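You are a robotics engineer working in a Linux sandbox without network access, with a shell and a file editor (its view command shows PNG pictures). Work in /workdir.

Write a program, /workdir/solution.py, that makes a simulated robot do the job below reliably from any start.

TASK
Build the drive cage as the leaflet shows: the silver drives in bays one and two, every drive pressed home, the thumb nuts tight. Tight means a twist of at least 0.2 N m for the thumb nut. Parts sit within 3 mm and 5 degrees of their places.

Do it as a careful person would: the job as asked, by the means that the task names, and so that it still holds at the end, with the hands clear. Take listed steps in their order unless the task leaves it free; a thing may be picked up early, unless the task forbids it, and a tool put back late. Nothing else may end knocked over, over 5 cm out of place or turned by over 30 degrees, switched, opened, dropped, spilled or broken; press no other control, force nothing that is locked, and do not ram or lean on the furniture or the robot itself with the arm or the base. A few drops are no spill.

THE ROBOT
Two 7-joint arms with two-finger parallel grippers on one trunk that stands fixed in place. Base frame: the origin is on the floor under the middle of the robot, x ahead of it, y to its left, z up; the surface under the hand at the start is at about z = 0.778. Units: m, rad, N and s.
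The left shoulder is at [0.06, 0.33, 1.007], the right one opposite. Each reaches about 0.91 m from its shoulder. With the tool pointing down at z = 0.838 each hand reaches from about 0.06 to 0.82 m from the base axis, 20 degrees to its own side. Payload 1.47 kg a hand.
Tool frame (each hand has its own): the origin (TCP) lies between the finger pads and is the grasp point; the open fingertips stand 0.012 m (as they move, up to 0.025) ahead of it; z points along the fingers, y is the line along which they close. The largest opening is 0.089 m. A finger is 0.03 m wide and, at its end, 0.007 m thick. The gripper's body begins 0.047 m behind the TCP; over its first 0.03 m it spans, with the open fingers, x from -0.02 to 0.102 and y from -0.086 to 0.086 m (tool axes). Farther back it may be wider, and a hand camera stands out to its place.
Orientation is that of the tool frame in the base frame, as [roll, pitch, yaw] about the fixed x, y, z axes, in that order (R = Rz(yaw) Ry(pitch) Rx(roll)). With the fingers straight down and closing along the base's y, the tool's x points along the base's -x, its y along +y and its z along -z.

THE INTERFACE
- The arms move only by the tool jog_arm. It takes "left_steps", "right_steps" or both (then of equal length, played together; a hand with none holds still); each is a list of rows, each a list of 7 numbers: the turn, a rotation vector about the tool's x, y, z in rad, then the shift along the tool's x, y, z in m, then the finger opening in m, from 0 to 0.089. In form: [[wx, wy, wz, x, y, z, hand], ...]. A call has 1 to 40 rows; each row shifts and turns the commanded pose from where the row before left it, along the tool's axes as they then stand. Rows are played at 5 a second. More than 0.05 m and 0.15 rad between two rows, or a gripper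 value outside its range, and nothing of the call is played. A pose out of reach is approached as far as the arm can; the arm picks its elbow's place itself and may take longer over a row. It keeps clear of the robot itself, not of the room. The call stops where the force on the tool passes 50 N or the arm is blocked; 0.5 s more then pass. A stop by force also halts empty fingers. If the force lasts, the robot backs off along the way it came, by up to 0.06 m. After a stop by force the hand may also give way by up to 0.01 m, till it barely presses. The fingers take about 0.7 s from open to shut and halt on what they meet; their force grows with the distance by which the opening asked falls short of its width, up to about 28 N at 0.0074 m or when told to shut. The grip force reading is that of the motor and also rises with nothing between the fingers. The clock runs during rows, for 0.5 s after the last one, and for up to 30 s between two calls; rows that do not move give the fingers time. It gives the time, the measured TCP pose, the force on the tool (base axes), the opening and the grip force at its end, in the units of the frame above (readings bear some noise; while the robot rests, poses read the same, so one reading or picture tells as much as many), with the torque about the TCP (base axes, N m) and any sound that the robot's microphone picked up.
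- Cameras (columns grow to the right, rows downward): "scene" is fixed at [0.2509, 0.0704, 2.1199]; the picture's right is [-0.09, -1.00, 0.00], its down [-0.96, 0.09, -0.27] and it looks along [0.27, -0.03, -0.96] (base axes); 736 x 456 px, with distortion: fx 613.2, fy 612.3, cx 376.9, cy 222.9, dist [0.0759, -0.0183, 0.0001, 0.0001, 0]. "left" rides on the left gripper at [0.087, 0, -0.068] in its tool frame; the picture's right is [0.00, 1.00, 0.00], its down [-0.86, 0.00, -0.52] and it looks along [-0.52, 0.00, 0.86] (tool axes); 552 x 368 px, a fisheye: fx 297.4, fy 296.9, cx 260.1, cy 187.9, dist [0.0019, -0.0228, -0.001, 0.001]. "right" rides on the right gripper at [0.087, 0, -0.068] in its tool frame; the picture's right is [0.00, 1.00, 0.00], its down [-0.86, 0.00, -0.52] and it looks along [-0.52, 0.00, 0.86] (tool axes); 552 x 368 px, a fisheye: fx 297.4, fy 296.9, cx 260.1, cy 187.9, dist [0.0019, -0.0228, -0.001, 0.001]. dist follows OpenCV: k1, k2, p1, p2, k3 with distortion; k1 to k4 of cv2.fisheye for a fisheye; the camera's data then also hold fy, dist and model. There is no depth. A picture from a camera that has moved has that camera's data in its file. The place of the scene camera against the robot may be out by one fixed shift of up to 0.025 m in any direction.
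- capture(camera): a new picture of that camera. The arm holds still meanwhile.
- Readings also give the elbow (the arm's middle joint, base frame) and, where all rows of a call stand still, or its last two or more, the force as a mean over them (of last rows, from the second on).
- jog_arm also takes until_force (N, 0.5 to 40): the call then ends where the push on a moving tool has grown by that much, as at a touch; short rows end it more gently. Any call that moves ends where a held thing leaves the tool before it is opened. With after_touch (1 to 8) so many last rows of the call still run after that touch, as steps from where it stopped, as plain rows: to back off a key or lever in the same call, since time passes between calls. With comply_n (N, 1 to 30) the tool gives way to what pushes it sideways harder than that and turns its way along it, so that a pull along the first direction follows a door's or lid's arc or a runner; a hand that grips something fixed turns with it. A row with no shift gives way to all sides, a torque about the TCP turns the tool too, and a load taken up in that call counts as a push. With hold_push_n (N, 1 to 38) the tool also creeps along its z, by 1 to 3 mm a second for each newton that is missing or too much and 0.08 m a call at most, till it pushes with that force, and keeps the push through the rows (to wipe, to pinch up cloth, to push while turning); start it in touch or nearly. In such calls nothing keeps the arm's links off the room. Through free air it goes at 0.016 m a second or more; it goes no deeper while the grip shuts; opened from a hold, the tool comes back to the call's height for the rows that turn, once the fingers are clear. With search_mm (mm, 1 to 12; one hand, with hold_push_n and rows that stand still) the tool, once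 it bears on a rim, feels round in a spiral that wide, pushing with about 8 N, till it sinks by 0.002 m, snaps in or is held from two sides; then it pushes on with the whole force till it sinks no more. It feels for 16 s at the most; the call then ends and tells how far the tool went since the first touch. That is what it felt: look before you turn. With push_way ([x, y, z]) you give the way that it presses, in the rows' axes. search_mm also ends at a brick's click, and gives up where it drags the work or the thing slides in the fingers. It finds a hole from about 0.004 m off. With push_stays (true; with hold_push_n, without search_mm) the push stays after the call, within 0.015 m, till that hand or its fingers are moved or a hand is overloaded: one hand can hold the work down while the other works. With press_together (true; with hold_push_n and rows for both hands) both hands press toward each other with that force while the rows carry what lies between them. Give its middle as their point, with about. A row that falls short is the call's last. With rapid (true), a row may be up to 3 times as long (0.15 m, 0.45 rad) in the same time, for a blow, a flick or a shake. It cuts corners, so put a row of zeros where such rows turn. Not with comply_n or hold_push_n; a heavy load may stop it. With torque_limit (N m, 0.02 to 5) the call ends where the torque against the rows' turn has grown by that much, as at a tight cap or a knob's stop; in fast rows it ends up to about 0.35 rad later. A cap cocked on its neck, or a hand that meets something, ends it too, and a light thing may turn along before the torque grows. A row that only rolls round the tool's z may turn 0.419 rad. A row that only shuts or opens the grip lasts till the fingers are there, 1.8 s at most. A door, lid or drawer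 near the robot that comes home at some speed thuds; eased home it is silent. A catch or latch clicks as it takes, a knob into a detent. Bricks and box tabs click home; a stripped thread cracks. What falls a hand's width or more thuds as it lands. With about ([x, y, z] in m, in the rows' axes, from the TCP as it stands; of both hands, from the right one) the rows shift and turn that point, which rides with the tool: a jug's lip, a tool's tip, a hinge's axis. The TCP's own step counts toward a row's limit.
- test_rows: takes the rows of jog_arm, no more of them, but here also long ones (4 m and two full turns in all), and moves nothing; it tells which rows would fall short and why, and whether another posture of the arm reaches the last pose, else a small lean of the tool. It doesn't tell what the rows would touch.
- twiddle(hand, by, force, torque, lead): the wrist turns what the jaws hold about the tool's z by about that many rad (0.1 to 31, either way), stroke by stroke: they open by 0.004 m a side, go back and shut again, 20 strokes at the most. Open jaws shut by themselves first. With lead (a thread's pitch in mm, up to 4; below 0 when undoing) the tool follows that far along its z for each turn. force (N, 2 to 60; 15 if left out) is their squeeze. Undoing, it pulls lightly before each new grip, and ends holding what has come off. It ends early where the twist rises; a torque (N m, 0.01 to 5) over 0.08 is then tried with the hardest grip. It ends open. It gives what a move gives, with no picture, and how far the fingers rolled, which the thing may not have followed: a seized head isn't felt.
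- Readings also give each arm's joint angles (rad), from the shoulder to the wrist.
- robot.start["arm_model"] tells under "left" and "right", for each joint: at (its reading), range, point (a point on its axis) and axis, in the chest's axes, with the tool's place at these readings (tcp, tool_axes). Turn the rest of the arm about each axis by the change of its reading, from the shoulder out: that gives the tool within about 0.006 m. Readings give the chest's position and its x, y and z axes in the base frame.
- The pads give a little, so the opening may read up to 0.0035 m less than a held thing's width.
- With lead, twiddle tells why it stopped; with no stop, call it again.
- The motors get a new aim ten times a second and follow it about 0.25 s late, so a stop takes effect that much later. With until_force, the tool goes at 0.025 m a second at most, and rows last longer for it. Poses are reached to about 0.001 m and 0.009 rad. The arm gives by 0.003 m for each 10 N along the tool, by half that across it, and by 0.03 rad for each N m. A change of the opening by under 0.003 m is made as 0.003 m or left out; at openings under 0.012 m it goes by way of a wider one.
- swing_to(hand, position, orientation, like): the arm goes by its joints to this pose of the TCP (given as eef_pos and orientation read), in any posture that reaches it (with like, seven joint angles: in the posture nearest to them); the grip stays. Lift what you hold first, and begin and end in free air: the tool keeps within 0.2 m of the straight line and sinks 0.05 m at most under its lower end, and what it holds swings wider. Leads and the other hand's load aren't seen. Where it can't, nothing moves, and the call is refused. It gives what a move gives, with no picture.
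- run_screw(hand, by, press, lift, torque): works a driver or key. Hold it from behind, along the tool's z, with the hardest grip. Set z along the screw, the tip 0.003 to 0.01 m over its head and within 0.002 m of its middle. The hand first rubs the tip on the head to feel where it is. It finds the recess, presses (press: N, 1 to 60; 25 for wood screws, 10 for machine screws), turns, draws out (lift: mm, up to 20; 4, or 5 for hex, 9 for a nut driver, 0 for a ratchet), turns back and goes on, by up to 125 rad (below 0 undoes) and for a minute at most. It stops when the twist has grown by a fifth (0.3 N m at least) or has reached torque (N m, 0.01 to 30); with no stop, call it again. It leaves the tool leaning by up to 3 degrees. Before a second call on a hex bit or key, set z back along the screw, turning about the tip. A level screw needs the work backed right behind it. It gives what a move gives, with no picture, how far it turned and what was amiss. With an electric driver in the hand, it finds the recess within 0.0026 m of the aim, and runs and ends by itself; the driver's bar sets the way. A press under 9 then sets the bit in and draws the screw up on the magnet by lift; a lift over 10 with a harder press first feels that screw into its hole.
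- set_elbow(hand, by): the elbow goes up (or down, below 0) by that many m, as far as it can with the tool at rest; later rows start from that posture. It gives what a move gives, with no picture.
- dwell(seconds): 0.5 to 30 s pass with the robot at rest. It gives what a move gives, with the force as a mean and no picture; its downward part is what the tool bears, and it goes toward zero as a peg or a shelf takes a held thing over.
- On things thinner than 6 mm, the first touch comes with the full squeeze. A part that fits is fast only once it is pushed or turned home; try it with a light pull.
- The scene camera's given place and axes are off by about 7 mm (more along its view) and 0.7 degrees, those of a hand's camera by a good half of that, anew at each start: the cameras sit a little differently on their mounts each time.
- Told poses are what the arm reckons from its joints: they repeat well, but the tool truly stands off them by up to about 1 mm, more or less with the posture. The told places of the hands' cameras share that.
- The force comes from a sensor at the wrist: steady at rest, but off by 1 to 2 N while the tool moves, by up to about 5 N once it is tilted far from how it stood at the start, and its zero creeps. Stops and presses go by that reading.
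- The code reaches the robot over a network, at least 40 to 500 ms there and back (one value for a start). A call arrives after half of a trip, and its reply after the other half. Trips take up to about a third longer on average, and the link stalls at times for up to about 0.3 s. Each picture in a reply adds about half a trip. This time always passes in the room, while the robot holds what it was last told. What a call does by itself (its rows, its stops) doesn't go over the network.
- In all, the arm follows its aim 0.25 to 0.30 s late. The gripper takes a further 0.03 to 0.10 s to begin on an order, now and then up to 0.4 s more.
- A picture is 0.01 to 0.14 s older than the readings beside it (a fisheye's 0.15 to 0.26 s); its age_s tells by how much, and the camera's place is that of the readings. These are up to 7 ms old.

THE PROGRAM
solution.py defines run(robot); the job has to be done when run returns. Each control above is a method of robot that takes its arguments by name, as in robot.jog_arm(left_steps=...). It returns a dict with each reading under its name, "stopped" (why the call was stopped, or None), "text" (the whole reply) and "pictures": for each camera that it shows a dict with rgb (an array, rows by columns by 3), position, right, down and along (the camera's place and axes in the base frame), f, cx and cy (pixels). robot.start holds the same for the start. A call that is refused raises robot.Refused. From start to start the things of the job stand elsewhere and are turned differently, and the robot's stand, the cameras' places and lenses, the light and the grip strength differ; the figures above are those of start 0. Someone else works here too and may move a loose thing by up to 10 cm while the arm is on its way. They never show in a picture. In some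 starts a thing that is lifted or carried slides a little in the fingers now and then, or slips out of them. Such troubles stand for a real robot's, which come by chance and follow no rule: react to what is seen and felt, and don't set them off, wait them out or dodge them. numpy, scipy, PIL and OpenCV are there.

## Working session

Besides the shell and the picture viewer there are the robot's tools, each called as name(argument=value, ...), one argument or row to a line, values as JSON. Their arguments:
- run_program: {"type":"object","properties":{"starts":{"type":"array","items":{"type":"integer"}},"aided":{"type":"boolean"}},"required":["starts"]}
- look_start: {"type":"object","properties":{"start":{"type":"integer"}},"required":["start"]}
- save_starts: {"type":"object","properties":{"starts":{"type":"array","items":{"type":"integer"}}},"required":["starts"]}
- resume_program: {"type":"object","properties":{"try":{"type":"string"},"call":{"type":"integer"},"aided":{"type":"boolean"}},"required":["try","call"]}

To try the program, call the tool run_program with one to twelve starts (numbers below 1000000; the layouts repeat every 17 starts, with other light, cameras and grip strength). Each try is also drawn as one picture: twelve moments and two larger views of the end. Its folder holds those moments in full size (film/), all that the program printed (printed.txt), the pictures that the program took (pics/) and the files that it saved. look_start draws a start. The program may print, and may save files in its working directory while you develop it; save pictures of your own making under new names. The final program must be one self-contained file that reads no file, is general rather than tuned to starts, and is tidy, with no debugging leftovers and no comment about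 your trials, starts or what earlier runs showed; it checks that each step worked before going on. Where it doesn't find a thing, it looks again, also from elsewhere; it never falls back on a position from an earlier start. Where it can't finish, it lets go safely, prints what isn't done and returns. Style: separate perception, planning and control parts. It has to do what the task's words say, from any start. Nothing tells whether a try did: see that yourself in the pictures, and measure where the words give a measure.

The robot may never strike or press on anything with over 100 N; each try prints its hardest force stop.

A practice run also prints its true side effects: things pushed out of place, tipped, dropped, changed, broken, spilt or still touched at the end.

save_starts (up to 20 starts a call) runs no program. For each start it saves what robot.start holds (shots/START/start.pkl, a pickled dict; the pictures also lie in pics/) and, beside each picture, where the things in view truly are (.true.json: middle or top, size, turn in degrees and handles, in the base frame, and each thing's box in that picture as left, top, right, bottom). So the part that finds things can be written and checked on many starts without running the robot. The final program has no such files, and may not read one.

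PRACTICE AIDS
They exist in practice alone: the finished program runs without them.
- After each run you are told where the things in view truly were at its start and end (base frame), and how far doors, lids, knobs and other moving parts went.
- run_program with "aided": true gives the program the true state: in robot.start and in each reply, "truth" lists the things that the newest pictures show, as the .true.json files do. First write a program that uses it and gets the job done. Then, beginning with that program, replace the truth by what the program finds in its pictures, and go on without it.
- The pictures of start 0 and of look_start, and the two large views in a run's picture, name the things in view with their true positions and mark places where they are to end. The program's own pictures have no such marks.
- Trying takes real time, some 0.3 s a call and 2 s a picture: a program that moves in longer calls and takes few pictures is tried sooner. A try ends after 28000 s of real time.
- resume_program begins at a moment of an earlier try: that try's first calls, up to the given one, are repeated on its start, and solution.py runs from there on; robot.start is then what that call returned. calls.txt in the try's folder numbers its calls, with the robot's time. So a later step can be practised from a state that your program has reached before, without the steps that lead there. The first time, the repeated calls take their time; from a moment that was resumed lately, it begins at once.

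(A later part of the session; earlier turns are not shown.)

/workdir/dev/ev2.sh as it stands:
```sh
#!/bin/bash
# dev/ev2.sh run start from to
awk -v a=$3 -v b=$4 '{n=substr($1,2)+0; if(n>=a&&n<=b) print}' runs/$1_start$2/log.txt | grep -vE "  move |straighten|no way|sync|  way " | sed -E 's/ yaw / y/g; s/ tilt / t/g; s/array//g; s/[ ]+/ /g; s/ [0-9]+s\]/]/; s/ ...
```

```bash
cd /workdir; grep -n -B8 "was refused" runs/041_start101/log.txt | cut -c1-170 | head -14; echo; grep -n -B6 "was refused" runs/041_start105/log.txt | cut -c1-170 | head -24; echo;  grep -n -B6 "was refused" runs/041_start121/log.txt | cut -c1-170 | head -24
```

```text
489-[584 1414s]   move left (300.0,460.0,290.0) yaw 0.0 tilt 180.0 42 rows 6.8s err 0.6 [-0.5 -0.7  0.   2.4  0.   1.5 -0.5]
490-[585 1421s]   move right (383.8,-117.5,139.2) yaw 53.1 tilt 130.7 27 rows 3.7s err 0.5 [ 0.4  0.  -0.2  2.3  0.8  1.3 -1.4]
491-[588 1432s]   move right (354.8,-125.1,150.5) yaw -113.3 tilt 150.2 45 rows 6.1s err 1.4 [ 0.4 -0.1 -0.   2.3  0.4  1.3  2.1]
492-[590 1435s]   straighten right [ 0.2 -0.7 -0.2  2.7  0.6  1.5  2.8]
493-[592 1438s]   straighten right [-0.3 -1.  -0.1  2.8  0.7  1.8  2.9]
494-[594 1440s]   straighten right [-0.5 -1.1 -0.1  2.8  0.7  1.9  3. ]
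495-[596 1442s]   resync right 15.0 5.2
496-[597 1443s]   resync right 31.4 10.8
497:[598 1443s] TROUBLE jog_arm was refused: row 1 steps farther than a row can; nothing moved

431-[540 1346s] TROUBLE the divider had to be put down
432-[543 1353s]   move left (367.4,271.2,135.1) yaw -43.9 tilt 131.1 22 rows 3.9s err 1.3 [ 0.3 -0.1 -0.5  2.4  0.6  1.4 -1.5]
433-[546 1364s]   move left (331.6,276.8,147.2) yaw 122.2 tilt 149.6 47 rows 8.1s err 1.2 [ 0.1 -0.3 -0.1  2.4  0.3  1.4  2. ]
434-[548 1367s]   straighten left [-0.1 -0.8 -0.2  2.7  0.3  1.4  2.4]
435-[550 1370s]   resync left 11.6 4.9
436-[551 1371s]   resync left 20.9 8.9
437:[552 1371s] TROUBLE jog_arm was refused: row 1 steps farther than a row can; nothing moved
--
455-[588 1475s]   move right (374.4,157.3,152.2) yaw -85.4 tilt 149.8 44 rows 8.5s err 1.1 [ 1.1  0.8 -0.5  1.1  0.6  1.7  2.1]
456-[589 1475s]   straighten right [ 1.1  0.8 -0.5  1.1  0.6  1.7  2.1]
457-[593 1497s]   straighten right [ 0.9 -0.4  0.4  2.7 -2.3  0.4  1.1]
458-[596 1509s]   move right (237.8,92.0,111.2) yaw -11.8 tilt 110.4 131 rows 21.2s err 0.5 [ 0.8 -0.1  0.5  2.7 -2.5  0.7 -2.8]
459-[598 1515s]   resync right 11.2 20.4
460-[598 1515s]   straighten right [ 0.9  0.3  0.6  2.1 -1.1  1.  -2.3]
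461:[600 1515s] TROUBLE jog_arm was refused: row 1 steps farther than a row can; nothing moved

400-[537 1518s]   move left (268.1,358.3,115.9) yaw -91.5 tilt 114.9 27 rows 5.4s err 0.4 [-0.1  0.2 -0.2  2.2  0.2  1.8 -2.5]
401-[540 1534s]   move left (241.5,388.1,118.4) yaw 137.7 tilt 127.1 70 rows 7.9s err 1.2 [-0.1 -0.  -0.3  2.4  0.1  1.7  2.1]
402-[542 1539s]   resync left 15.3 11.8
403-[542 1539s]   move left (116.4,409.7,100.8) yaw -133.4 tilt 110.2 27 rows 3.5s err 15.3 [-0.6 -0.1 -0.8  2.7  0.2  1.7  2.7]
404-[543 1539s]   straighten left [-0.6 -0.1 -0.8  2.7  0.2  1.7  2.7]
405-[547 1556s]   resync left 6.9 107.8
406:[548 1556s] TROUBLE jog_arm was refused: row 1 steps farther than a row can; nothing moved
```

```bash
cd /workdir; grep -n "TEST DROP black" runs/041_start105/log.txt | cut -c1-100; dev/ev2.sh 041 105 880 1400 | grep -v "confirm floor" | cut -c1-140 | head -75
```

```text
586:[758 1900s] TEST DROP black drive 3 32 (665.0,59.7,52.1) yaw -89.3 tilt 0.0
667:[857 2160s] TEST DROP black drive 20 29 (534.1,65.7,137.6) yaw -88.2 tilt 0.1
[908] LOCATE black drive (506.4,35.6,136.8) y-87.9 t0.1 11
[908] hint black drive (425.7,-55.3,19.1) y-91.3 t11.6 0.30
[908] search 216 (528.4,-46.9,7.3) y-23.9 t90.4 0.60
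[908] FOUND black drive (528.7,-46.9,7.4) y-91.8 t90.0 ( ([533.6, 2.9, 7.4]),  (([533., 3., 7.]), 88.0, 90))
[908] PART black drive left (539.3,60.8,25.4) y-95.6 t150.0 70.0 82.0 True
[912] confirm black drive 0.86 [ 1.1 -0.1 -0.4 0. 0. 0. ]
[913] at [-0.1 -0.2 3.9] True
[915] grip black drive 69.5 [ 0.2 0.7 -0.4]
[921] TROUBLE the black drive had to be put down
[964] LOCATE black drive (360.5,187.3,6.3) y-74.7 t90.1 12
[964] hint black drive (437.9,251.2,6.6) y-130.9 t89.3 0.67
[964] FOUND black drive (360.7,187.5,7.4) y-134.7 t90.0 ( ([399.3, 219.3, 7.4]),  (([399., 219., 7.]), 45.0, 90))
[964] PART black drive left (399.3,219.3,19.3) y-140.5 t180.0 70.0 82.0 False
[969] confirm black drive 0.65 [ 0.9 -0. 0.8 0. 0.2 -0. ]
[970] at [0.2 0.2 0.5] False
[972] grip black drive 69.5 [ 0.5 -1.3 2.4]
[973] HAND OVER (600.0,-41.6,98.4) y90.0 t135.0 (600.0,-88.9,128.9) y-0.0 t135.0
[978] confirm black drive 0.49 [ 0.8 0.2 0.3 0.4 -0.8 0.2]
[979] at [-0.4 -0.1 -0.5] False
[981] grip black drive 14.7 [-1.2 -0.1 -0.1]
[994] held [0.59 0.59] [ 0. -0.8 -3. -0.3 0. 0.3] [-0. -0.1 -0.6 -0. 0. -0. ] [ 0.8 -0.5 -0.3 -0. 0.1 -0. ]
[994] line up [ 0.1 -0.3 15.9 0. 0.1 0.3]
[997] held [0.58 0.6 ] [-0. 0.1 0.3 0.1 0. 0.1] [-0.2 0.1 -0.2 0. -0. 0.1] [ 1.3 -0.6 -0.3 -0. 0. -0. ]
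[997] line up [ 0.2 -0.5 0.7 -0. 0. -0.1]
[1000] release black drive 34.9 [-0.5 -0.3 -2. ]
[1004] seat 0.45 [-0.2 0.2 2. 0.1 -0.2 -0. ]
[1006] touch 5.6 [-1. -0.2 0.7]
[1007] press 5.0 [-11.3 -6.9 29.9]
[1009] press 4.9 [-8.4 -5.4 29.7]
[1011] press 4.8 [-10.6 -8. 29.9]
[1012] TROUBLE the black drive does not sit at its height
[1054] LOCATE black drive (425.4,-41.8,16.7) y-88.1 t0.3 13
[1054] hint black drive (426.4,-38.5,118.7) y-87.1 t175.7 0.43
[1054] search 216 (278.5,-22.1,36.4) y179.1 t91.6 0.22
[1054] search 2256 (280.5,-22.8,39.4) y178.8 t92.5 0.22
[1054] search 4608 (425.4,-41.8,16.7) y-88.1 t0.3 0.00
[1054] search 7560 (425.4,-41.8,16.7) y-88.1 t0.3 0.00
[1054] FOUND black drive (426.5,-38.2,118.7) y-87.7 t175.1 ( ([426.9, -42.5, 68.9]),  (([426., -40., 70.]), -88.0, 179))
[1054] PART black drive right (426.3,-36.2,142.6) y2.3 t175.1 14.8 26.8 True
[1057] confirm black drive 0.59 [ 0.3 -0.3 0.1 0. -0. 0.9]
[1058] at [0.2 0.2 0.7] True
[1060] grip black drive 14.1 [-0.5 -0.1 0.3]
[1061] STOP stopped in row 7 (right hand): the held thing left the tool
[1061] TROUBLE the black drive slipped out of the right hand
[1104] LOCATE black drive (427.0,-38.3,151.2) y-88.7 t175.1 13
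[1104] hint black drive (426.3,-56.4,15.7) y-87.9 t8.5 0.30
[1104] search 216 (245.7,-87.9,6.1) y11.8 t90.5 0.22
[1104] search 2256 (512.0,61.0,37.2) y0.4 t90.3 0.14
[1104] search 4608 (427.0,-38.3,151.2) y-88.7 t175.1 0.00
[1104] search 7560 (427.0,-38.3,151.2) y-88.7 t175.1 0.00
[1151] LOCATE black drive (425.1,-42.0,114.4) y92.0 t172.4 27
[1151] hint black drive (425.2,-42.0,114.3) y92.0 t173.0 0.28
[1151] search 216 (271.3,-159.3,33.8) y-179.5 t89.1 0.21
[1151] search 2256 (269.3,-31.6,34.7) y-179.8 t90.0 0.21
[1151] search 4608 (425.1,-42.0,114.4) y92.0 t172.4 0.00
[1151] search 7560 (425.1,-42.0,114.4) y92.0 t172.4 0.00
[1195] WHOLE TABLE black drive 16
[1195] hint black drive (425.3,-38.3,117.7) y92.5 t166.6 0.38
[1195] search 216 (666.9,-174.5,36.2) y5.7 t92.0 0.19
[1195] search 2256 (566.1,497.2,32.2) y90.2 t89.3 0.21
[1195] search 4608 (763.1,18.6,16.8) y171.3 t89.3 0.24
[1195] search 7560 (651.4,489.5,44.0) y87.6 t97.8 0.20
[1241] LOCATE black drive (425.3,-38.4,117.6) y91.7 t166.5 14
[1241] hint black drive (425.3,-38.5,118.3) y91.6 t167.8 0.39
[1241] search 216 (273.6,-144.3,32.8) y-179.9 t89.6 0.19
[1241] search 2256 (271.2,-113.4,90.3) y-0.7 t147.9 0.10
[1241] search 4608 (425.3,-38.4,117.6) y91.7 t166.5 0.00
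[1241] search 7560 (425.3,-38.4,117.6) y91.7 t166.5 0.00
[1286] LOCATE black drive (425.3,-38.5,118.5) y91.6 t168.3 28
[1286] hint black drive (425.4,-38.4,118.4) y91.7 t168.5 0.40
[1286] search 216 (272.0,-154.1,32.4) y-179.6 t89.0 0.21
[1286] search 2256 (272.0,-154.1,32.4) y-179.6 t89.0 0.21
[1286] search 4608 (425.3,-38.5,118.5) y91.6 t168.3 0.00
[1286] search 7560 (425.3,-38.5,118.5) y91.6 t168.3 0.00
[1286] FOUND black drive (425.4,-38.4,118.4) y91.7 t168.7 ( ([425.4, -48.2, 69.4]),  (([425., -40., 70.]), -88.0, 178))
```

```bash
cd /workdir && wc -l src/*.py && cat src/60_control.py
```

```text
   190 src/00_geometry.py
   316 src/10_models.py
   316 src/20_perception.py
   381 src/30_finding.py
   273 src/40_planning.py
   379 src/50_choices.py
   196 src/60_control.py
   394 src/80_job.py
  2445 total


# ----------------------------------------------------------------------------
# Control: the robot's calls
# ----------------------------------------------------------------------------

class Arm:
    """One arm with its gripper and camera.

    target is the pose last commanded, pose the one measured, and slide how much lower a held part may hang.
    """

    SLIDE, LONG_SLIDE = 14, 45

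    def __init__(self, rig, side):
        self.rig, self.side, self.held, self.camera = rig, side, None, None
        self.outward, self.slide = 1 if side == "left" else -1, self.SLIDE
        self.home = tool_pose((300, 40 + 420 * self.outward, 290))
        self.read(rig.robot.start)
        self.target, self.opening = self.pose, min(self.width, 89.0)
        self.kinematics = Kinematics(rig.robot.start, side)

    @property
    def other(self):
        return self.rig.arms["right" if self.side == "left" else "left"]

    def read(self, reply):
        def value(name):
            return np.array(reply[f"{self.side}_{name}"], float)

        rotation = Rotation.from_euler("xyz", value("orientation")).as_matrix()
        self.pose = make_pose(rotation, value("eef_pos") * 1000 - TABLE_HEIGHT * Z)
        self.width, self.joints = float(value("width")) * 1000, value("joint angles")
        #D self.force = value("wrist_force")

    def body(self):
        """Boxes round the hand and what it holds, in the tool frame."""
        return hand_boxes(self.width) + self.load()

    def load(self):
        """Boxes round the held part, and round where it would be if it slid down in the fingers."""
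        if self.held is None:
            return Boxes()
        return self.held.hull().moved([shift(), shift(*-self.slide * self.target[2, :3])])

    def hold(self, part, grip):
        self.held, self.slide = part, self.SLIDE
        part.holder, part.pose = self.side, inverse(grip.pose)

    def part_with(self):
        """Counts the held part as no longer in this hand."""
        part, self.held = self.held, None
        part.holder, part.pose = None, self.pose @ part.pose
        return part

    def boxes(self):
        return self.body().moved(self.pose) + self.kinematics.links(self.joints)

    def play(self, poses, opening=None, rest=0, **options):
        """Leads the tool through the poses and then rests for some rows. Tells why it stopped, if it did."""
        if opening is not None:
            self.opening = float(np.clip(opening, 0, 89))
        poses = [self.target, *poses]
        poses += poses[-1:] * rest
        changes = [difference(a, b) for a, b in zip(poses, poses[1:])]
        rows = [[*change[3:].tolist(), *(change[:3] / 1000).tolist(), self.opening / 1000] for change in changes]
        stopped = None
        for first in range(0, len(rows), 40):
            stopped = self.rig.call("jog_arm", **{f"{self.side}_steps": rows[first:first + 40]}, **options)["stopped"]
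            if stopped:
                break
        self.target = poses[-1]
        distance, angle = apart(self.target, self.pose)
        if stopped or distance > 6 or (rest > 1 and angle > 0.8):
            #D if not stopped and not options: log('  resync',self.side,'%.1f %.1f'%(distance,angle))
            self.target = self.pose
        elif rest > 1 and distance > 1.5:
            #D if not options: log('  sync',self.side,'%.1f %.1f'%(distance,angle))
            self.target = make_pose(self.target[:3, :3], self.pose[:3, 3])
        if self.held is not None and (self.width < self.opening + 1 or "left the tool" in (stopped or "")):
            raise Lost(self.part_with(), f"slipped out of the {self.side} hand")
        return stopped

    def feel_in(self, reach):
        """Feels round with a part that bears on a rim, and lets it sink where it finds its way."""
        self.play([], rest=40, hold_push_n=6, search_mm=reach, push_way=(-self.pose[2, :3]).tolist())
        self.target = self.pose

    def swing(self, pose):
        """Goes by the joints to a pose, where the elbow ends upright."""
        self.rig.call("swing_to", hand=self.side, like=self.kinematics.solve(pose).tolist(),
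                      position=((pose[:3, 3] + TABLE_HEIGHT * Z) / 1000).tolist(),
                      orientation=Rotation.from_matrix(pose[:3, :3]).as_euler("xyz").tolist())
        #D if apart(pose,self.pose)[0]>2: log('  swing err',self.side,apart(pose,self.pose))
        self.target = pose if apart(pose, self.pose)[0] < 6 else self.pose

    def raise_elbow(self):
        self.rig.call("set_elbow", hand=self.side, by=0.15)
        self.target = self.pose

    def roll(self, end, opening, **options):
        """Turns the tool about its fingers' line, till the wrist stands so many rad clockwise from its middle."""
        tool, _, axes = self.kinematics.forward(self.joints)
        angle = end - self.joints[6] * np.sign(axes[6] @ tool[:3, 2])
        count = int(abs(angle) / 0.4) + 1
        return self.play([self.target @ turn(Z, np.degrees(angle) * step / count) for step in range(1, count + 1)],
                         opening, **options)

    def twiddle(self, **arguments):
        """Tells whether the twist rose to the torque asked for."""
        self.rig.call("twiddle", hand=self.side, **arguments)
        self.target, self.opening = self.pose, self.width
        return "rose to the torque" in self.rig.text

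    def look(self):
        picture = self.rig.call("capture", camera=self.side)["pictures"][self.side]
        self.camera = self.camera or Camera(self.side, picture, self.pose)
        arms = self.rig.arms.values()
        hands = sum((hand_boxes(arm.width).moved(arm.pose) for arm in arms), Boxes())
        return View(self.camera, picture, {arm.side: arm.pose for arm in arms}, hands)


class Rig:
    """The robot with both arms, which take their readings from every reply."""

    def __init__(self, robot):
        self.robot, self.text = robot, ""
        self.arms = {side: Arm(self, side) for side in ("left", "right")}

    def call(self, name, **arguments):
        try:
            reply = getattr(self.robot, name)(**arguments)
        except self.robot.Refused as refusal:
            raise Trouble(f"{name} was refused: {refusal}") from refusal
        for arm in self.arms.values():
            if f"{arm.side}_eef_pos" in reply:
                arm.read(reply)
        self.text = reply["text"]
        return reply


class Motion:
    """Moves the hands about the room."""

    def __init__(self, room):
        self.room = room

    def straighten(self, arm):
        """Brings an elbow that has strayed back upright, with the tool staying where it is."""
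        if arm.kinematics.stray(arm.joints) > 0.6 and self.room.can_straighten(arm):
            #D log('  straighten',arm.side,arm.joints)
            with contextlib.suppress(Trouble):
                arm.swing(arm.target)
        if arm.kinematics.stray(arm.joints) > 1.3:
            #D log('  elbow',arm.side,'%.1f'%arm.kinematics.stray(arm.joints),arm.joints)
            arm.raise_elbow()

    def go(self, arm, goal, opening):
        """Takes a free way to the goal, and tells whether there is one."""
        if is_near(arm.target, goal, 0.5, 0.3) and opening == arm.opening:
            return True
        #D t0=_time.time()
        route = self.room.route(arm, goal, opening)
        if route is None:
            #D log('  no way',arm.side,fmt(goal))
            return False
        #D n=len(route)
        while route:
            self.straighten(arm)
            stretch = arm.kinematics.upright_stretch(arm.joints, route)
            route = route[len(stretch):]
            if arm.play(stretch, opening, rest=0 if route else 3):
                raise Trouble(f"the {arm.side} arm was stopped on its way")
        #D log('  move',arm.side,fmt(goal),n,'rows %.1fs'%(_time.time()-t0),'err %.1f'%apart(goal,arm.pose)[0],arm.joints)
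        return True

    def reach(self, arm, goal, opening):
        """The same, but the other arm goes home if it is in the way."""
        other = arm.other
        return self.go(arm, goal, opening) or (other.held is None and self.go(other, other.home, other.opening)
                                               and self.go(arm, goal, opening))

    def move(self, arm, goal, opening=None):
        if not self.reach(arm, goal, arm.opening if opening is None else opening):
            raise Trouble(f"the {arm.side} hand finds no free way")

    def go_home(self, arm):
        self.move(arm, arm.home)

    def rise(self, arm):
        """Goes straight up till the hand and what it holds are clear. Tells why it stopped, if it did."""
        return arm.play(creep(arm.target, self.room.clear_above(arm), 5), until_force=20)

    def withdraw(self, arm):
        """Draws the empty fingers back along their length till they are clear."""
        arm.play(glide(arm.target, self.room.clear_behind(arm), 15), rest=3)
```

```bash
cd /workdir && cat src/80_job.py
```

```text
# ----------------------------------------------------------------------------
# The job: looking for things
# ----------------------------------------------------------------------------

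class Lookout:
    """Takes the cameras round the table: to survey it, and to find what has been lost."""

    def __init__(self, motion):
        self.motion, self.room, self.rounds = motion, motion.room, 0

    def look_from(self, viewpoints, opening, *arguments):
        """Takes a picture at each of the viewpoints that an empty hand can get to."""
        views = []
        for arm in self.room.arms:
            self.motion.go_home(arm.other)
            for pose in () if arm.held else viewpoints(self.room, arm, *arguments):
                if self.motion.go(arm, pose, opening):
                    views.append(arm.look())
        return views

    def survey(self):
        """Finds all the things of the job, if need be with a second round of pictures from elsewhere."""
        for arm in self.room.arms:
            arm.play(glide(arm.target, at_height(arm.target, 350)), SURVEY_OPENING)
        views = []
        for arm in self.room.arms:
            arm.swing(arm.home)
            arm.play([], rest=3)
            views.append(arm.look())
        for offset in (0, 50):
            views += self.look_from(table_viewpoints, SURVEY_OPENING, offset)
            survey = Survey(views, SURVEY_OPENING)
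            if not survey.missing():
                return Scene(survey.itemised())
        raise Trouble("not found: " + ", ".join(survey.missing()))

    def fresh_offset(self):
        """A number below 60 that differs from one round of pictures to the next."""
        self.rounds += 1
        return 23 * self.rounds % 60

    def look_round(self, thing, seat):
        """Looks at where a thing is thought to be, from many sides, and again at any doubtful find."""
        views = []
        for needed in (0.4, 0.3):
            middle = apply(thing.pose, thing.shape.middle())[:2]
            views += self.look_from(close_viewpoints, 89, np.r_[middle, 30], self.fresh_offset() - 30)
            #D log('LOCATE',thing.name,fmt(thing.pose),len(views)); note_locate(thing,seat,len(views))
            if self.room.scene.locate(views, thing, seat, (middle - 200, middle + 200)) > needed:
                #D log('FOUND',thing.name,fmt(thing.pose),truth_near(thing))
                return True
        return False

    def look_for(self, thing, seat):
        """Seeks a lost thing where it was and then all over the table, with the hands out of where it might be."""
        room, last, height = self.room, thing.pose, thing.hull().corners()[..., 2].max()
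        room.beware_of(thing, height)
        for arm in room.arms:
            self.motion.rise(arm)
        while height > 20 and any(arm.boxes().gap(room.unknown) < 9 for arm in room.arms):
            height -= 10
            room.beware_of(thing, height)
        if not self.look_round(thing, seat):
            views = self.look_from(table_viewpoints, 89, self.fresh_offset())
            #D log('WHOLE TABLE',thing.name,len(views))
            if room.scene.locate(views, thing, seat, TABLE_AREA) < 0.2 or not self.look_round(thing, seat):
                thing.pose = last
                raise Trouble(f"the {thing.name} is not to be seen")
        room.beware_of(None)


# ----------------------------------------------------------------------------
# The job: taking, passing and leaving parts
# ----------------------------------------------------------------------------

class Handler:
    """Gets parts into and out of the hands."""

    def __init__(self, motion):
        self.motion, self.scene, self.planner = motion, motion.room.scene, Planner(motion.room)

    def grasp(self, part, pick):
        """Shuts the fingers on a part, after a last look at it, and checks its width between them."""
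        arm, grip = pick.arm, pick.grip
        self.motion.move(arm, pick.hover, grip.opening)
        relative = inverse(arm.other.pose @ part.pose if part.holder else part.pose) @ pick.pose
        views = [arm.look(), arm.other.look()] if part.holder else [arm.look()]
        self.scene.confirm_for_grasp(views, part)
        pose = part.pose_in(views[0]) @ relative
        hover = pose @ inverse(pick.pose) @ pick.hover
        advance = max(fingertip(grip.width) - fingertip(grip.opening), 0)
        way = [*glide(arm.target, hover), *creep(hover, pose, 4)]
        if grip.shallow:
            way += creep(pose, drawn_back(pose, -advance - 4), 1.5)
        stopped = arm.play(way, until_force=4 if grip.shallow else 6)
        if not stopped or difference(pose, arm.pose)[2] > -4:
            #D log('  at',difference(pose,arm.pose)[:3],bool(stopped))
            arm.play([drawn_back(arm.pose, advance)] if stopped else [], rest=1)
            arm.play([], grip.width - 11, rest=1)
            #D log('  grip',part.name,arm.width,arm.force)
            if -3.5 < arm.width - grip.width < 6:
                return
            arm.play([], grip.opening, rest=1)
        arm.play(glide(arm.target, hover))
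        raise Lost(part, "was missed by the fingers")

    def take(self, part, pick):
        self.grasp(part, pick)
        pick.arm.hold(part, pick.grip)
        if self.motion.rise(pick.arm):
            self.let_go(pick.arm)
            raise Lost(part, "is caught on something")

    def let_go(self, arm, gap=6):
        arm.part_with()
        arm.play([], arm.width + gap, rest=1)
        self.motion.withdraw(arm)

    def put_down(self, arm, pose):
        """Sets the held part on the table, with the tool about at that pose."""
        self.motion.move(arm, raised(pose, arm.slide + 30))
        arm.play(creep(arm.target, raised(pose, -4), 3), until_force=6)
        self.let_go(arm, 12)

    def lay_aside(self, arm):
        """Lays the held part on the bare table, to be looked for and taken afresh."""
        part = arm.held
        self.motion.rise(arm)
        self.put_down(arm, self.planner.resting_place(arm))
        raise Lost(part, "had to be put down")

    def hand_over(self, giver, seat):
        """Passes the held part to the other hand so that it can be fitted, or else lays it aside."""
        part = giver.held
        offer, pick = self.planner.meeting(giver, part, seat, part.pose, giver.width) or self.lay_aside(giver)
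        #D log('HAND OVER',fmt(offer),fmt(pick.pose))
        self.motion.go_home(pick.arm)
        self.motion.move(giver, offer)
        pick.pose, pick.hover = (giver.pose @ inverse(offer) @ pose for pose in (pick.pose, pick.hover))
        self.grasp(part, pick)
        giver.held = None
        pick.arm.hold(part, pick.grip)
        giver.play([], giver.width + 10, rest=1)
        self.motion.withdraw(giver)
        self.motion.go_home(giver)

    def set_floor(self):
        """Sets the cage's floor where both hands can work on it, unless it stands well as it is."""
        floor = self.scene.cage
        for site in self.planner.better_sites()[:20]:
            pick = self.planner.floor_pick(site)
            #D log('SITE',fmt(floor.pose),'->',fmt(site),bool(pick))
            if pick is not None:
                self.take(floor, pick)
                self.put_down(pick.arm, site @ pick.grip.pose)
                floor.pose = site
                self.scene.confirm([pick.arm.look()], floor)
                return
        if tilt_of(floor.pose) > 1.5:
            raise Lost(floor, "does not stand level")


# ----------------------------------------------------------------------------
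# The job: fitting a part
# ----------------------------------------------------------------------------

class Fitter:
    """Brings a part into its seat in the cage: one hand guides it while the other one watches."""

    def __init__(self, handler):
        self.handler, self.motion, self.planner, self.scene = handler, handler.motion, handler.planner, handler.scene

    def fit(self, part, seat):
        """Takes a part on from wherever it is till it is fast in its seat."""
        while not self.scene.is_in_guides(part, seat):
            if part.holder is None:
                self.fetch(part, seat)
            arm = next(arm for arm in self.planner.arms if arm.held is part)
            placing = self.planner.placing(arm, part, seat, part.pose, arm.width)
            if placing is None:
                self.handler.hand_over(arm, seat)
            else:
                self.insert(arm, part, placing[0])
        if part.name == "nut":
            self.screw_down(part, seat)
        else:
            self.press(part, seat)
        self.scene.absorb(part, seat)

    def fetch(self, part, seat):
        pick = self.planner.direct_pick(part, seat)
        if pick is None:
            pick = self.planner.loose_pick(part, seat)
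        else:
            held = inverse(pick.grip.pose)
            turned_seat = self.planner.placing(pick.arm, part, seat, held, pick.grip.width)[0]
            self.watch(pick.arm.other, part, turned_seat, held)
            self.scene.confirm([pick.arm.other.look()], self.scene.cage)
        #D log('PART',part.name,pick.arm.side,fmt(pick.pose),'%.1f'%pick.grip.width,pick.grip.opening,pick.grip.shallow)
        self.handler.take(part, pick)

    def watch(self, watcher, part, seat, held):
        """Brings the idle hand to where it sees the part go in."""
        kind, seated = KINDS[part.name], self.scene.cage.pose @ seat @ inverse(held)
        poses = [raised(seated, kind.entry + ARRIVAL - seat[2, 3]),
                 self.planner.lowest_release(part, seated, kind.grip.width)]
        target = apply(self.scene.cage.pose, (*seat[:2, 3] * (part.name == "nut"), kind.entry))
        for pose in itertools.islice(watching_viewpoints(self.motion.room, watcher, poses, target), 8):
            if is_near(watcher.target, pose, 8, 3) or self.motion.reach(watcher, pose, 89):
                return
        raise Trouble("there is no room for the second hand to watch")

    def tool_for(self, part, seat, height):
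        """The tool's pose that has the held part over its seat, its underside at that height."""
        return self.scene.cage.pose @ at_height(seat, height) @ inverse(part.pose)

    def height_in(self, arm):
        """How high the underside of the held part is in the cage."""
        return (inverse(self.scene.cage.pose) @ arm.pose @ arm.held.pose)[2, 3]

    def line_up(self, arm, part, seat):
        """Measures and corrects till the held part hangs just over its guides."""
        self.watch(arm.other, part, seat, part.pose)
        for _ in range(4):
            self.scene.measure_held([arm.look(), arm.other.look()], part)
            goal = self.tool_for(part, seat, KINDS[part.name].entry + 4)
            #D log('  line up',difference(arm.pose,goal)*[1,1,1,57,57,57])
            close = is_near(at_height(arm.pose, goal[2, 3]), goal, 1.5, 1) and apart(arm.pose, goal)[0] < 4
            arm.play(glide(arm.target, goal, 6), rest=2, until_force=8)
            if close:
                return

    def lower(self, arm, height, stride, **options):
        """Takes the held part straight toward a height. Tells why it stopped, if it did."""
        return arm.play(creep(arm.target, raised(arm.target, height - self.height_in(arm)), stride), **options)

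    def enter(self, arm, kind):
        """Lowers the lined-up part till its guides have it, feeling round where it catches. Tells whether they have."""
        for _ in range(3):
            if self.lower(arm, kind.engaged - 2, 2, until_force=5) and self.height_in(arm) > kind.engaged:
                #D log('  caught',arm.held.name,'%.1f'%self.height_in(arm),arm.force)
                arm.feel_in(3)
                #D log('  felt','%.1f'%self.height_in(arm))
            if self.height_in(arm) < kind.engaged + 0.5:
                return True
            if self.height_in(arm) > kind.entry - 3:
                break
        return False

    def insert(self, arm, part, seat):
        """Leads the held part into its guides as far as the fingers can follow, lets go, and looks that it is in."""
        kind = KINDS[part.name]
        self.motion.move(arm, self.tool_for(part, seat, kind.entry + ARRIVAL))
        for _ in range(3):
            self.line_up(arm, part, seat)
            if self.enter(arm, kind):
                break
            self.lower(arm, kind.entry + 4, 3, until_force=8)
        else:
            raise Trouble(f"the {part.name} does not go in")
        if part.name != "nut":
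            seated = raised(arm.target, seat[2, 3] - self.height_in(arm))
            release = self.planner.lowest_release(part, seated, arm.width)
            self.lower(arm, seat[2, 3] + (release - seated)[2, 3], 4, until_force=8, comply_n=2)
        #D log('  release',part.name,'%.1f'%self.height_in(arm),arm.force)
        arm.target = arm.pose
        self.handler.let_go(arm)
        self.scene.find_in_guides([arm.look(), arm.other.look()], part, seat)

    def press(self, part, seat):
        """Presses a part home with the shut fingers, and feels that it sits at its height.

        One that stands proud is rubbed till it sinks; so is the cover, which may hang on one rod unnoticed.
        """
        kind, standing = KINDS[part.name], max((inverse(self.scene.cage.pose @ seat) @ part.pose)[2, 3], 0)
        point = apply(self.scene.cage.pose @ seat, kind.press) + fingertip(0) * Z
        arm, over = self.planner.upright(point + (standing + 12) * Z, 0, part)
        self.motion.move(arm, over, 0)
        touched = arm.play(creep(over, at_height(over, point[2] - 5), 2.5), until_force=3)
        #D log('  touch','%.1f'%(arm.pose[2,3]-point[2]),arm.force)
        for attempt in range(3 if touched else 0):
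            if attempt:
                arm.feel_in(2)
            arm.play([], rest=10, hold_push_n=kind.force)
            #D log('  press','%.1f'%(arm.pose[2,3]-point[2]),arm.force)
            if arm.pose[2, 3] < point[2] + 2 and (attempt or part.name != "cover"):
                break
        height, arm.target = arm.pose[2, 3] - point[2], arm.pose
        self.motion.withdraw(arm)
        if not touched or abs(height) > 2.8:
            raise Lost(part, "does not sit at its height")

    def screw_down(self, nut, seat):
        """Runs a nut down its rod stroke by stroke, tightens it, and looks that it sits on the cover."""
        grip = KINDS["nut"].grip
        arm, over = self.planner.upright(apply(self.scene.cage.pose @ seat, 53 * Z), 36, nut)
        self.motion.go_home(arm.other)
        self.motion.move(arm, over, 36)
        if arm.play(creep(over, raised(over, -25), 4), until_force=5):
            raise Lost(nut, "is in the fingers' way")
        for _ in range(14):
            arm.roll(-2.2, 34)
            arm.play([], 0, rest=1)
            #D log('  stroke',arm.width,arm.force)
            if abs(arm.width - grip.width) > 3:
                raise Lost(nut, "is not between the fingers")
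            if arm.roll(2.2, 0, torque_limit=0.12):
                break
            arm.play([], 34, rest=1)
        tight = arm.twiddle(by=5, lead=0.8, torque=NUT_TORQUE)
        arm.play([], 36, rest=1)
        self.motion.withdraw(arm)
        self.scene.find_in_guides([arm.look()], nut, seat)
        #D log('  nut','tight' if tight else 'LOOSE')
        if not tight:
            raise Trouble("the nut is not tight")


# ----------------------------------------------------------------------------
# The job: the leaflet's steps, in order
# ----------------------------------------------------------------------------

class Builder:
    TRIES = 12

    def __init__(self, robot):
        self.arms = list(Rig(robot).arms.values())
        self.room = Room(self.arms)
        self.motion = Motion(self.room)
        self.lookout, self.handler, self.steps = Lookout(self.motion), None, list(LEAFLET)

    def build(self):
        scene = self.room.scene = self.lookout.survey()
        self.handler = Handler(self.motion)
        fitter = Fitter(self.handler)
        self.persist(self.handler.set_floor)
        while self.steps:
            name, seat = self.steps[0]
            part = min(scene.named(name), key=lambda part: apart(part.pose, scene.cage.pose)[0])
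            self.persist(functools.partial(fitter.fit, part, seat), part, seat)
            del self.steps[0]

    def persist(self, step, part=None, seat=None):
        """Tries a step again after trouble.

        What was lost is looked for first, and a part that has twice come to nothing in the hand is laid aside.
        """
        lost, setbacks = None, 0
        for _ in range(self.TRIES):
            try:
                if lost is not None:
                    self.lookout.look_for(lost, seat if lost is part else None)
                    lost = None
                for arm in self.arms:
                    if arm.held is not None and setbacks > 1:
                        arm.slide = arm.LONG_SLIDE
                        self.handler.lay_aside(arm)
                return step()
            except Trouble as trouble:
                #D log('TROUBLE',trouble)
                print(f"Trying again: {trouble}.")
                setbacks = setbacks + 1 if any(arm.held for arm in self.arms) else 0
                if isinstance(trouble, Lost) and trouble.thing.holder is None:
                    lost = trouble.thing
        raise Trouble("no further try is left")

    def retire(self):
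        """Sets down whatever is still held, on the bare table if it can, and takes the hands clear."""
        for arm in self.arms:
            with contextlib.suppress(Trouble):
                if arm.held is not None:
                    self.handler.lay_aside(arm)
            with contextlib.suppress(Trouble):
                if arm.held is not None:
                    arm.play(creep(arm.target, at_height(arm.target, 10), 4), until_force=5)
                    self.handler.let_go(arm)
        for arm in self.arms:
            with contextlib.suppress(Trouble):
                self.motion.rise(arm)
                self.motion.go_home(arm)


def run(robot):
    builder = Builder(robot)
    try:
        builder.build()
        print("The cage is built, with its drives pressed home and its nuts tight.")
    except Exception as error:
        #D import traceback; log('GAVE UP',traceback.format_exc())
        left = Counter(name for name, _ in builder.steps)
        print(f"Stopping: {error}. Not fitted: " + ", ".join(f"{name} ({count})" for name, count in left.items()) + ".")
    builder.retire()
```

```bash
cd /workdir && cat src/40_planning.py
```

```text
# ----------------------------------------------------------------------------
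# Planning: reach, clearance and routes
# ----------------------------------------------------------------------------

class Kinematics:
    """An arm's joints, from the model that the robot gives, solved with the elbow upright."""

    MOVING = [0, 1, 3, 4, 5, 6]
    LEAN = 45

    def __init__(self, start, side):
        model = start["arm_model"][side]
        chest = np.array(start["chest position"]) * 1000 - TABLE_HEIGHT * Z
        self.zero, self.limits = np.array(model["at"]), np.array(model["range"])
        self.points, self.axes = np.array(model["point"]) * 1000 + chest, unit(np.array(model["axis"]))
        rotation = Rotation.from_matrix(np.array(model["tool_axes"]).T).as_matrix()
        self.tool = make_pose(rotation, np.array(model["tcp"]) * 1000 + chest)

    def forward(self, joints):
        """The tool's pose, and a point and the direction of each joint's axis."""
        rotation, offset, points, axes = np.eye(3), np.zeros(3), [], []
        for point, axis, angle in zip(self.points, self.axes, joints - self.zero):
            points.append(rotation @ point + offset)
            axes.append(rotation @ axis)
            rotation = rotation @ rotation_of(axis * angle)
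            offset = points[-1] - rotation @ point
        return make_pose(rotation, offset) @ self.tool, np.array(points), np.array(axes)

    def guess(self, pose):
        wrist = pose[:3, 3] - 247 * pose[:3, 2] - self.points[0]
        bend = np.interp(np.linalg.norm(wrist), (300, 550, 720), (2.7, 1.9, 0.8))
        lean = 1.6 - np.arcsin(unit(wrist)[2]) - 0.54 * bend
        joints = np.array([np.arctan2(wrist[1], wrist[0]) * np.sign(self.axes[0, 2]), lean, 0, bend, 0, 1.2, 0])
        for index, goal, moved in ((4, -pose[:3, 2], lambda tool: -tool[:3, 2]),
                                   (5, -pose[:3, 2], lambda tool: -tool[:3, 2]),
                                   (6, pose[:3, 0], lambda tool: tool[:3, 0])):
            tool, _, axes = self.forward(joints)
            now, wanted = np.cross(axes[index], moved(tool)), np.cross(axes[index], goal)
            joints[index] += np.arctan2(np.cross(now, wanted) @ axes[index], now @ wanted)
        return joints

    def slopes(self, joints, pose):
        """How the tool moves with each joint, and how far it has to go to a pose."""
        tool, points, axes = self.forward(joints)
        error = np.r_[pose[:3, 3] - tool[:3, 3], 300 * cv2.Rodrigues(pose[:3, :3] @ tool[:3, :3].T)[0][:, 0]]
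        return np.c_[np.cross(axes, tool[:3, 3] - points), 300 * axes], error

    def solve(self, pose, near=None):
        """The joints for a pose, or None where it lies out of easy reach."""
        joints = self.guess(pose) if near is None else near * [1, 1, 0, 1, 1, 1, 1]
        for _ in range(30):
            slopes, error = self.slopes(joints, pose)
            if np.linalg.norm(error) < 0.5:
                if near is None:
                    joints[[4, 6]] = (joints[[4, 6]] + np.pi) % (2 * np.pi) - np.pi
                return joints if self.ease(joints) > 0 else None
            slopes = slopes[self.MOVING]
            step = np.linalg.solve(slopes @ slopes.T + 30 * np.eye(6), slopes @ error)
            joints[self.MOVING] += step * min(1, 0.5 / np.abs(step).max())
        return None

    def ease(self, joints):
        """How far the joints are from their limits, a straight or folded elbow and a straight wrist, in rad."""
        return min((joints - self.limits[:, 0]).min() - 0.1, (self.limits[:, 1] - joints).min() - 0.1,
                   1.9 - abs(joints[0]), joints[3] - 0.65, 2.95 - joints[3], joints[5] - 0.2, 2.6 - joints[5])

    def strain(self, *postures):
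        """How awkward it is to go through these joint angles."""
        turning = np.abs(np.diff([joints[6] for joints in postures])).sum()
        return (4 * max(0.5 - min(map(self.ease, postures)), 0) + 0.15 * turning
                + sum(0.1 * abs(joints[6]) + 2 * max(joints[0], 0) for joints in postures))

    def stray(self, joints):
        """How far the elbow leans aside or the shoulder is twisted, as a share of what routes allow for."""
        points = self.forward(joints)[1]
        lean = (points[3] - points[1]) @ unit(np.cross(Z, points[5] - points[1]))
        return max(abs(lean) / self.LEAN, abs(joints[2]))

    def upright_stretch(self, joints, route):
        """The first part of a route, till the elbow strays as the arm turns each joint as little as it can."""
        for count, pose in enumerate(route):
            for _ in range(2):
                slopes, error = self.slopes(joints, pose)
                joints = joints + np.linalg.lstsq(slopes.T, error, rcond=1e-4)[0]
            if count > 1 and self.stray(joints) > 1:
                return route[:count]
        return route

    def links(self, joints):
        """Boxes round the upper arm, the forearm and the wrist."""
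        points = self.forward(joints)[1]
        poses, halves = [], []
        for start, end, radius in ((points[1], points[3], 60), (points[3], points[5], 50), (points[5], points[6], 42)):
            along = unit(end - start)
            across = unit(np.cross(along, Z + 1e-3 * X))
            poses.append(make_pose(np.c_[along, across, np.cross(along, across)], (start + end) / 2))
            halves.append((np.linalg.norm(end - start) / 2 + 0.8 * radius, radius, radius))
        return Boxes(poses, halves)


def eased(count):
    """Fractions of a way that is begun and ended slowly."""
    steps = np.arange(1, count + 1) / count
    return steps * steps * (3 - 2 * steps)


def glide(start, end, stride=30.0):
    """Poses along the straight way from one pose to another, the first left out."""
    change, (length, angle) = difference(start, end), apart(start, end)
    return [start @ nudge(change * part) for part in eased(int(1.5 * max(length / stride, angle / 7)) + 1)]


def creep(start, end, stride, degrees=3.0):
    """The same way in even steps."""
    change, (length, angle) = difference(start, end), apart(start, end)
    count = int(max(length / stride, angle / degrees)) + 1
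    return [start @ nudge(change * step / count) for step in range(1, count + 1)]


class Space:
    """The room that one arm has, with a body on its wrist, between the obstacles."""

    def __init__(self, kinematics, body, obstacles, margin=8.0):
        self.kinematics, self.body, self.obstacles, self.margin = kinematics, body, obstacles, margin

    def gap(self, poses):
        return self.body.moved(poses).gap(self.obstacles, self.margin + 1)

    def joints(self, pose, near=None):
        """The joints for a pose, or None if the arm does not reach it or has no room there."""
        joints = self.kinematics.solve(pose, near)
        if joints is None or self.kinematics.links(joints).gap(self.obstacles, 11) < 10:
            return None
        return joints

    def admits(self, *poses):
        """The joints at the first of some neighbouring poses, if the arm and body have room at all of them."""
        joints = self.joints(poses[0]) if self.gap(poses) >= self.margin else None
        if joints is None or any(self.joints(pose, joints) is None for pose in poses[1:]):
            return None
        return joints


class Router:
    """Finds a way between two poses: out from the first, across at some height, and in to the second.

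    A load is kept low and away from other things, so that little comes of it if it falls.
    """

    SIDESTEPS = [shift()] + [shift(*spin[:3, 0] * length) for spin in spins(45) for length in (100, 170)]

    def __init__(self, space, load=None, things=None):
        self.space, self.load, self.things = space, load, things
        self.solved, self.checked = {}, {}

    def joints(self, pose):
        if pose.tobytes() not in self.solved:
            self.solved[pose.tobytes()] = self.space.kinematics.solve(pose)
        return self.solved[pose.tobytes()]

    def between(self, start, end, fractions):
        """Poses on the straight line, turning the way that the joints can."""
        first, change = self.joints(start), self.joints(end) - self.joints(start)
        if apart(start, end)[1] < 30 and np.abs(change).max() < 2:
            return [start @ nudge(difference(start, end) * part) for part in fractions]
        ends = [self.space.kinematics.forward(first + change * part)[0] for part in (0, 1)]
        errors = [difference(tool, pose) * [0, 0, 0, 1, 1, 1] for tool, pose in zip(ends, (start, end))]
        return [make_pose(self.space.kinematics.forward(first + change * part)[0][:3, :3],
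                          start[:3, 3] + (end - start)[:3, 3] * part)
                @ nudge(errors[0] + (errors[1] - errors[0]) * part) for part in fractions]

    def steps(self, start, end, stride):
        turned = np.abs(self.joints(end) - self.joints(start))
        angle = max(np.radians(apart(start, end)[1]), turned.max(), turned[[0, 4, 6]].sum())
        return max(apart(start, end)[0] / stride, angle / 0.135)

    def is_free(self, start, end):
        key = start.tobytes() + end.tobytes()
        if key not in self.checked:
            reached = self.joints(start) is not None and self.joints(end) is not None
            self.checked[key] = reached and self.has_room(start, end)
        return self.checked[key]

    def has_room(self, start, end):
        poses = self.between(start, end, np.linspace(0, 1, int(self.steps(start, end, 14)) + 2))
        needed = min([self.space.margin] + [gap - 0.5 for pose, gap in self.ends if pose is start or pose is end])
        if self.space.gap(poses) < needed:
            return False
        joints = self.joints(start)
        for pose in poses[3::3] + poses[-1:]:
            joints = self.space.joints(pose, joints)
            if joints is None:
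                return False
        return np.abs(joints - self.joints(end)).max() < 0.5

    def cost(self, way):
        if self.load is None:
            return np.linalg.norm(np.diff([pose[:3, 3] for pose in way], axis=0), axis=1).sum() + 15 * len(way)
        points = np.array([apply(pose, self.load) for pose in way])
        lengths = np.linalg.norm(np.diff(points, axis=0), axis=1)
        along = points[:-1, None] + np.diff(points, axis=0)[:, None] * (np.arange(8)[:, None] + 0.5) / 8
        nearest = self.things.distances(along * [1, 1, 0] + 5 * Z).min(0).reshape(-1, 8)
        risks = 1 + along[..., 2] / 60 + 5 * np.clip(1 - nearest / 80, 0, 1)
        return lengths @ risks.mean(1) + 40 * len(way)

    def ways(self, start, goal):
        highs = max(start[2, 3], goal[2, 3]) + np.array([0, 50, 90, 130, 180])
        yield [start, goal]
        for low, high in [*zip(highs, highs), *itertools.product([start[2, 3]], highs)]:
            first, last = at_height(start, low), at_height(goal, high)
            for out, back in itertools.product(self.SIDESTEPS, repeat=2):
                way = [start, first, out @ first, back @ at_height(goal, low), back @ last, last, goal]
                kept = [pose for before, pose in zip(way, way[1:-1])
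                        if np.abs(pose - before).max() > 1e-6 and np.abs(pose - goal).max() > 1e-6]
                yield [start, *kept, goal]

    def plain_way(self, start, goal):
        if self.load is None and self.is_free(start, goal):
            return [start, goal]
        for way in sorted(self.ways(start, goal), key=self.cost):
            legs = list(zip(way, way[1:]))
            if all(self.is_free(*leg) for leg in [legs[0], *legs[::-1]]):
                return way
        return None

    def branch(self, tree, toward, length):
        """Adds to a tree of ways a free leg toward a pose, no longer than so many steps. Gives the new way, if any."""
        way = min(tree, key=lambda way: self.steps(way[-1], toward, 14))
        share = length / max(self.steps(way[-1], toward, 14), length)
        pose = toward if share == 1 else self.between(way[-1], toward, [share])[0]
        if not self.is_free(way[-1], pose) or self.space.gap(pose) < self.space.margin:
            return None
        tree.append(way + [pose])
        return tree[-1]

    def winding_way(self, start, goal):
        """Grows trees of free legs from both ends, toward poses drawn by lot, till they meet."""
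        lots, trees = np.random.default_rng(0), [[[start]], [[goal]]]
        for _ in range(1500):
            trees.reverse()
            near = trees[0][lots.integers(len(trees[0]))][-1]
            toward = shift(*lots.normal((-30, 0, 50), 90)) @ near @ nudge(lots.normal(0, (0, 0, 0, 0.3, 0.3, 0.8)))
            out = self.joints(toward) is not None and self.branch(trees[0], toward, 8)
            back = out and self.branch(trees[1], out[-1], 8)
            while back and back[-1] is not out[-1]:
                back = self.branch(trees[1], out[-1], 8)
            if back:
                way = out + back[-2::-1]
                return self.shortened(way if way[0] is start else way[::-1])
        return None

    def shortened(self, way):
        if len(way) < 3:
            return way
        last = next((index for index in range(len(way) - 1, 1, -1) if self.is_free(way[0], way[index])), 1)
        return way[:1] + self.shortened(way[last:])

    def route(self, start, joints, goal, stride):
        """The poses to play, or None if no way is free."""
        self.solved[start.tobytes()] = joints
        self.ends = [(pose, self.space.gap(pose)) for pose in (start, goal)]
        if self.joints(goal) is None or self.space.joints(goal) is None or self.ends[1][1] < 0:
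            return None
        way = self.plain_way(start, goal) or self.winding_way(start, goal)
        if way is None:
            return None
        poses = [start]
        for first, last in zip(way, way[1:]):
            for pose in self.between(first, last, eased(int(1.5 * self.steps(first, last, stride)) + 2)):
                poses += creep(poses[-1], pose, 43, 7.8)
        return poses[1:]
```

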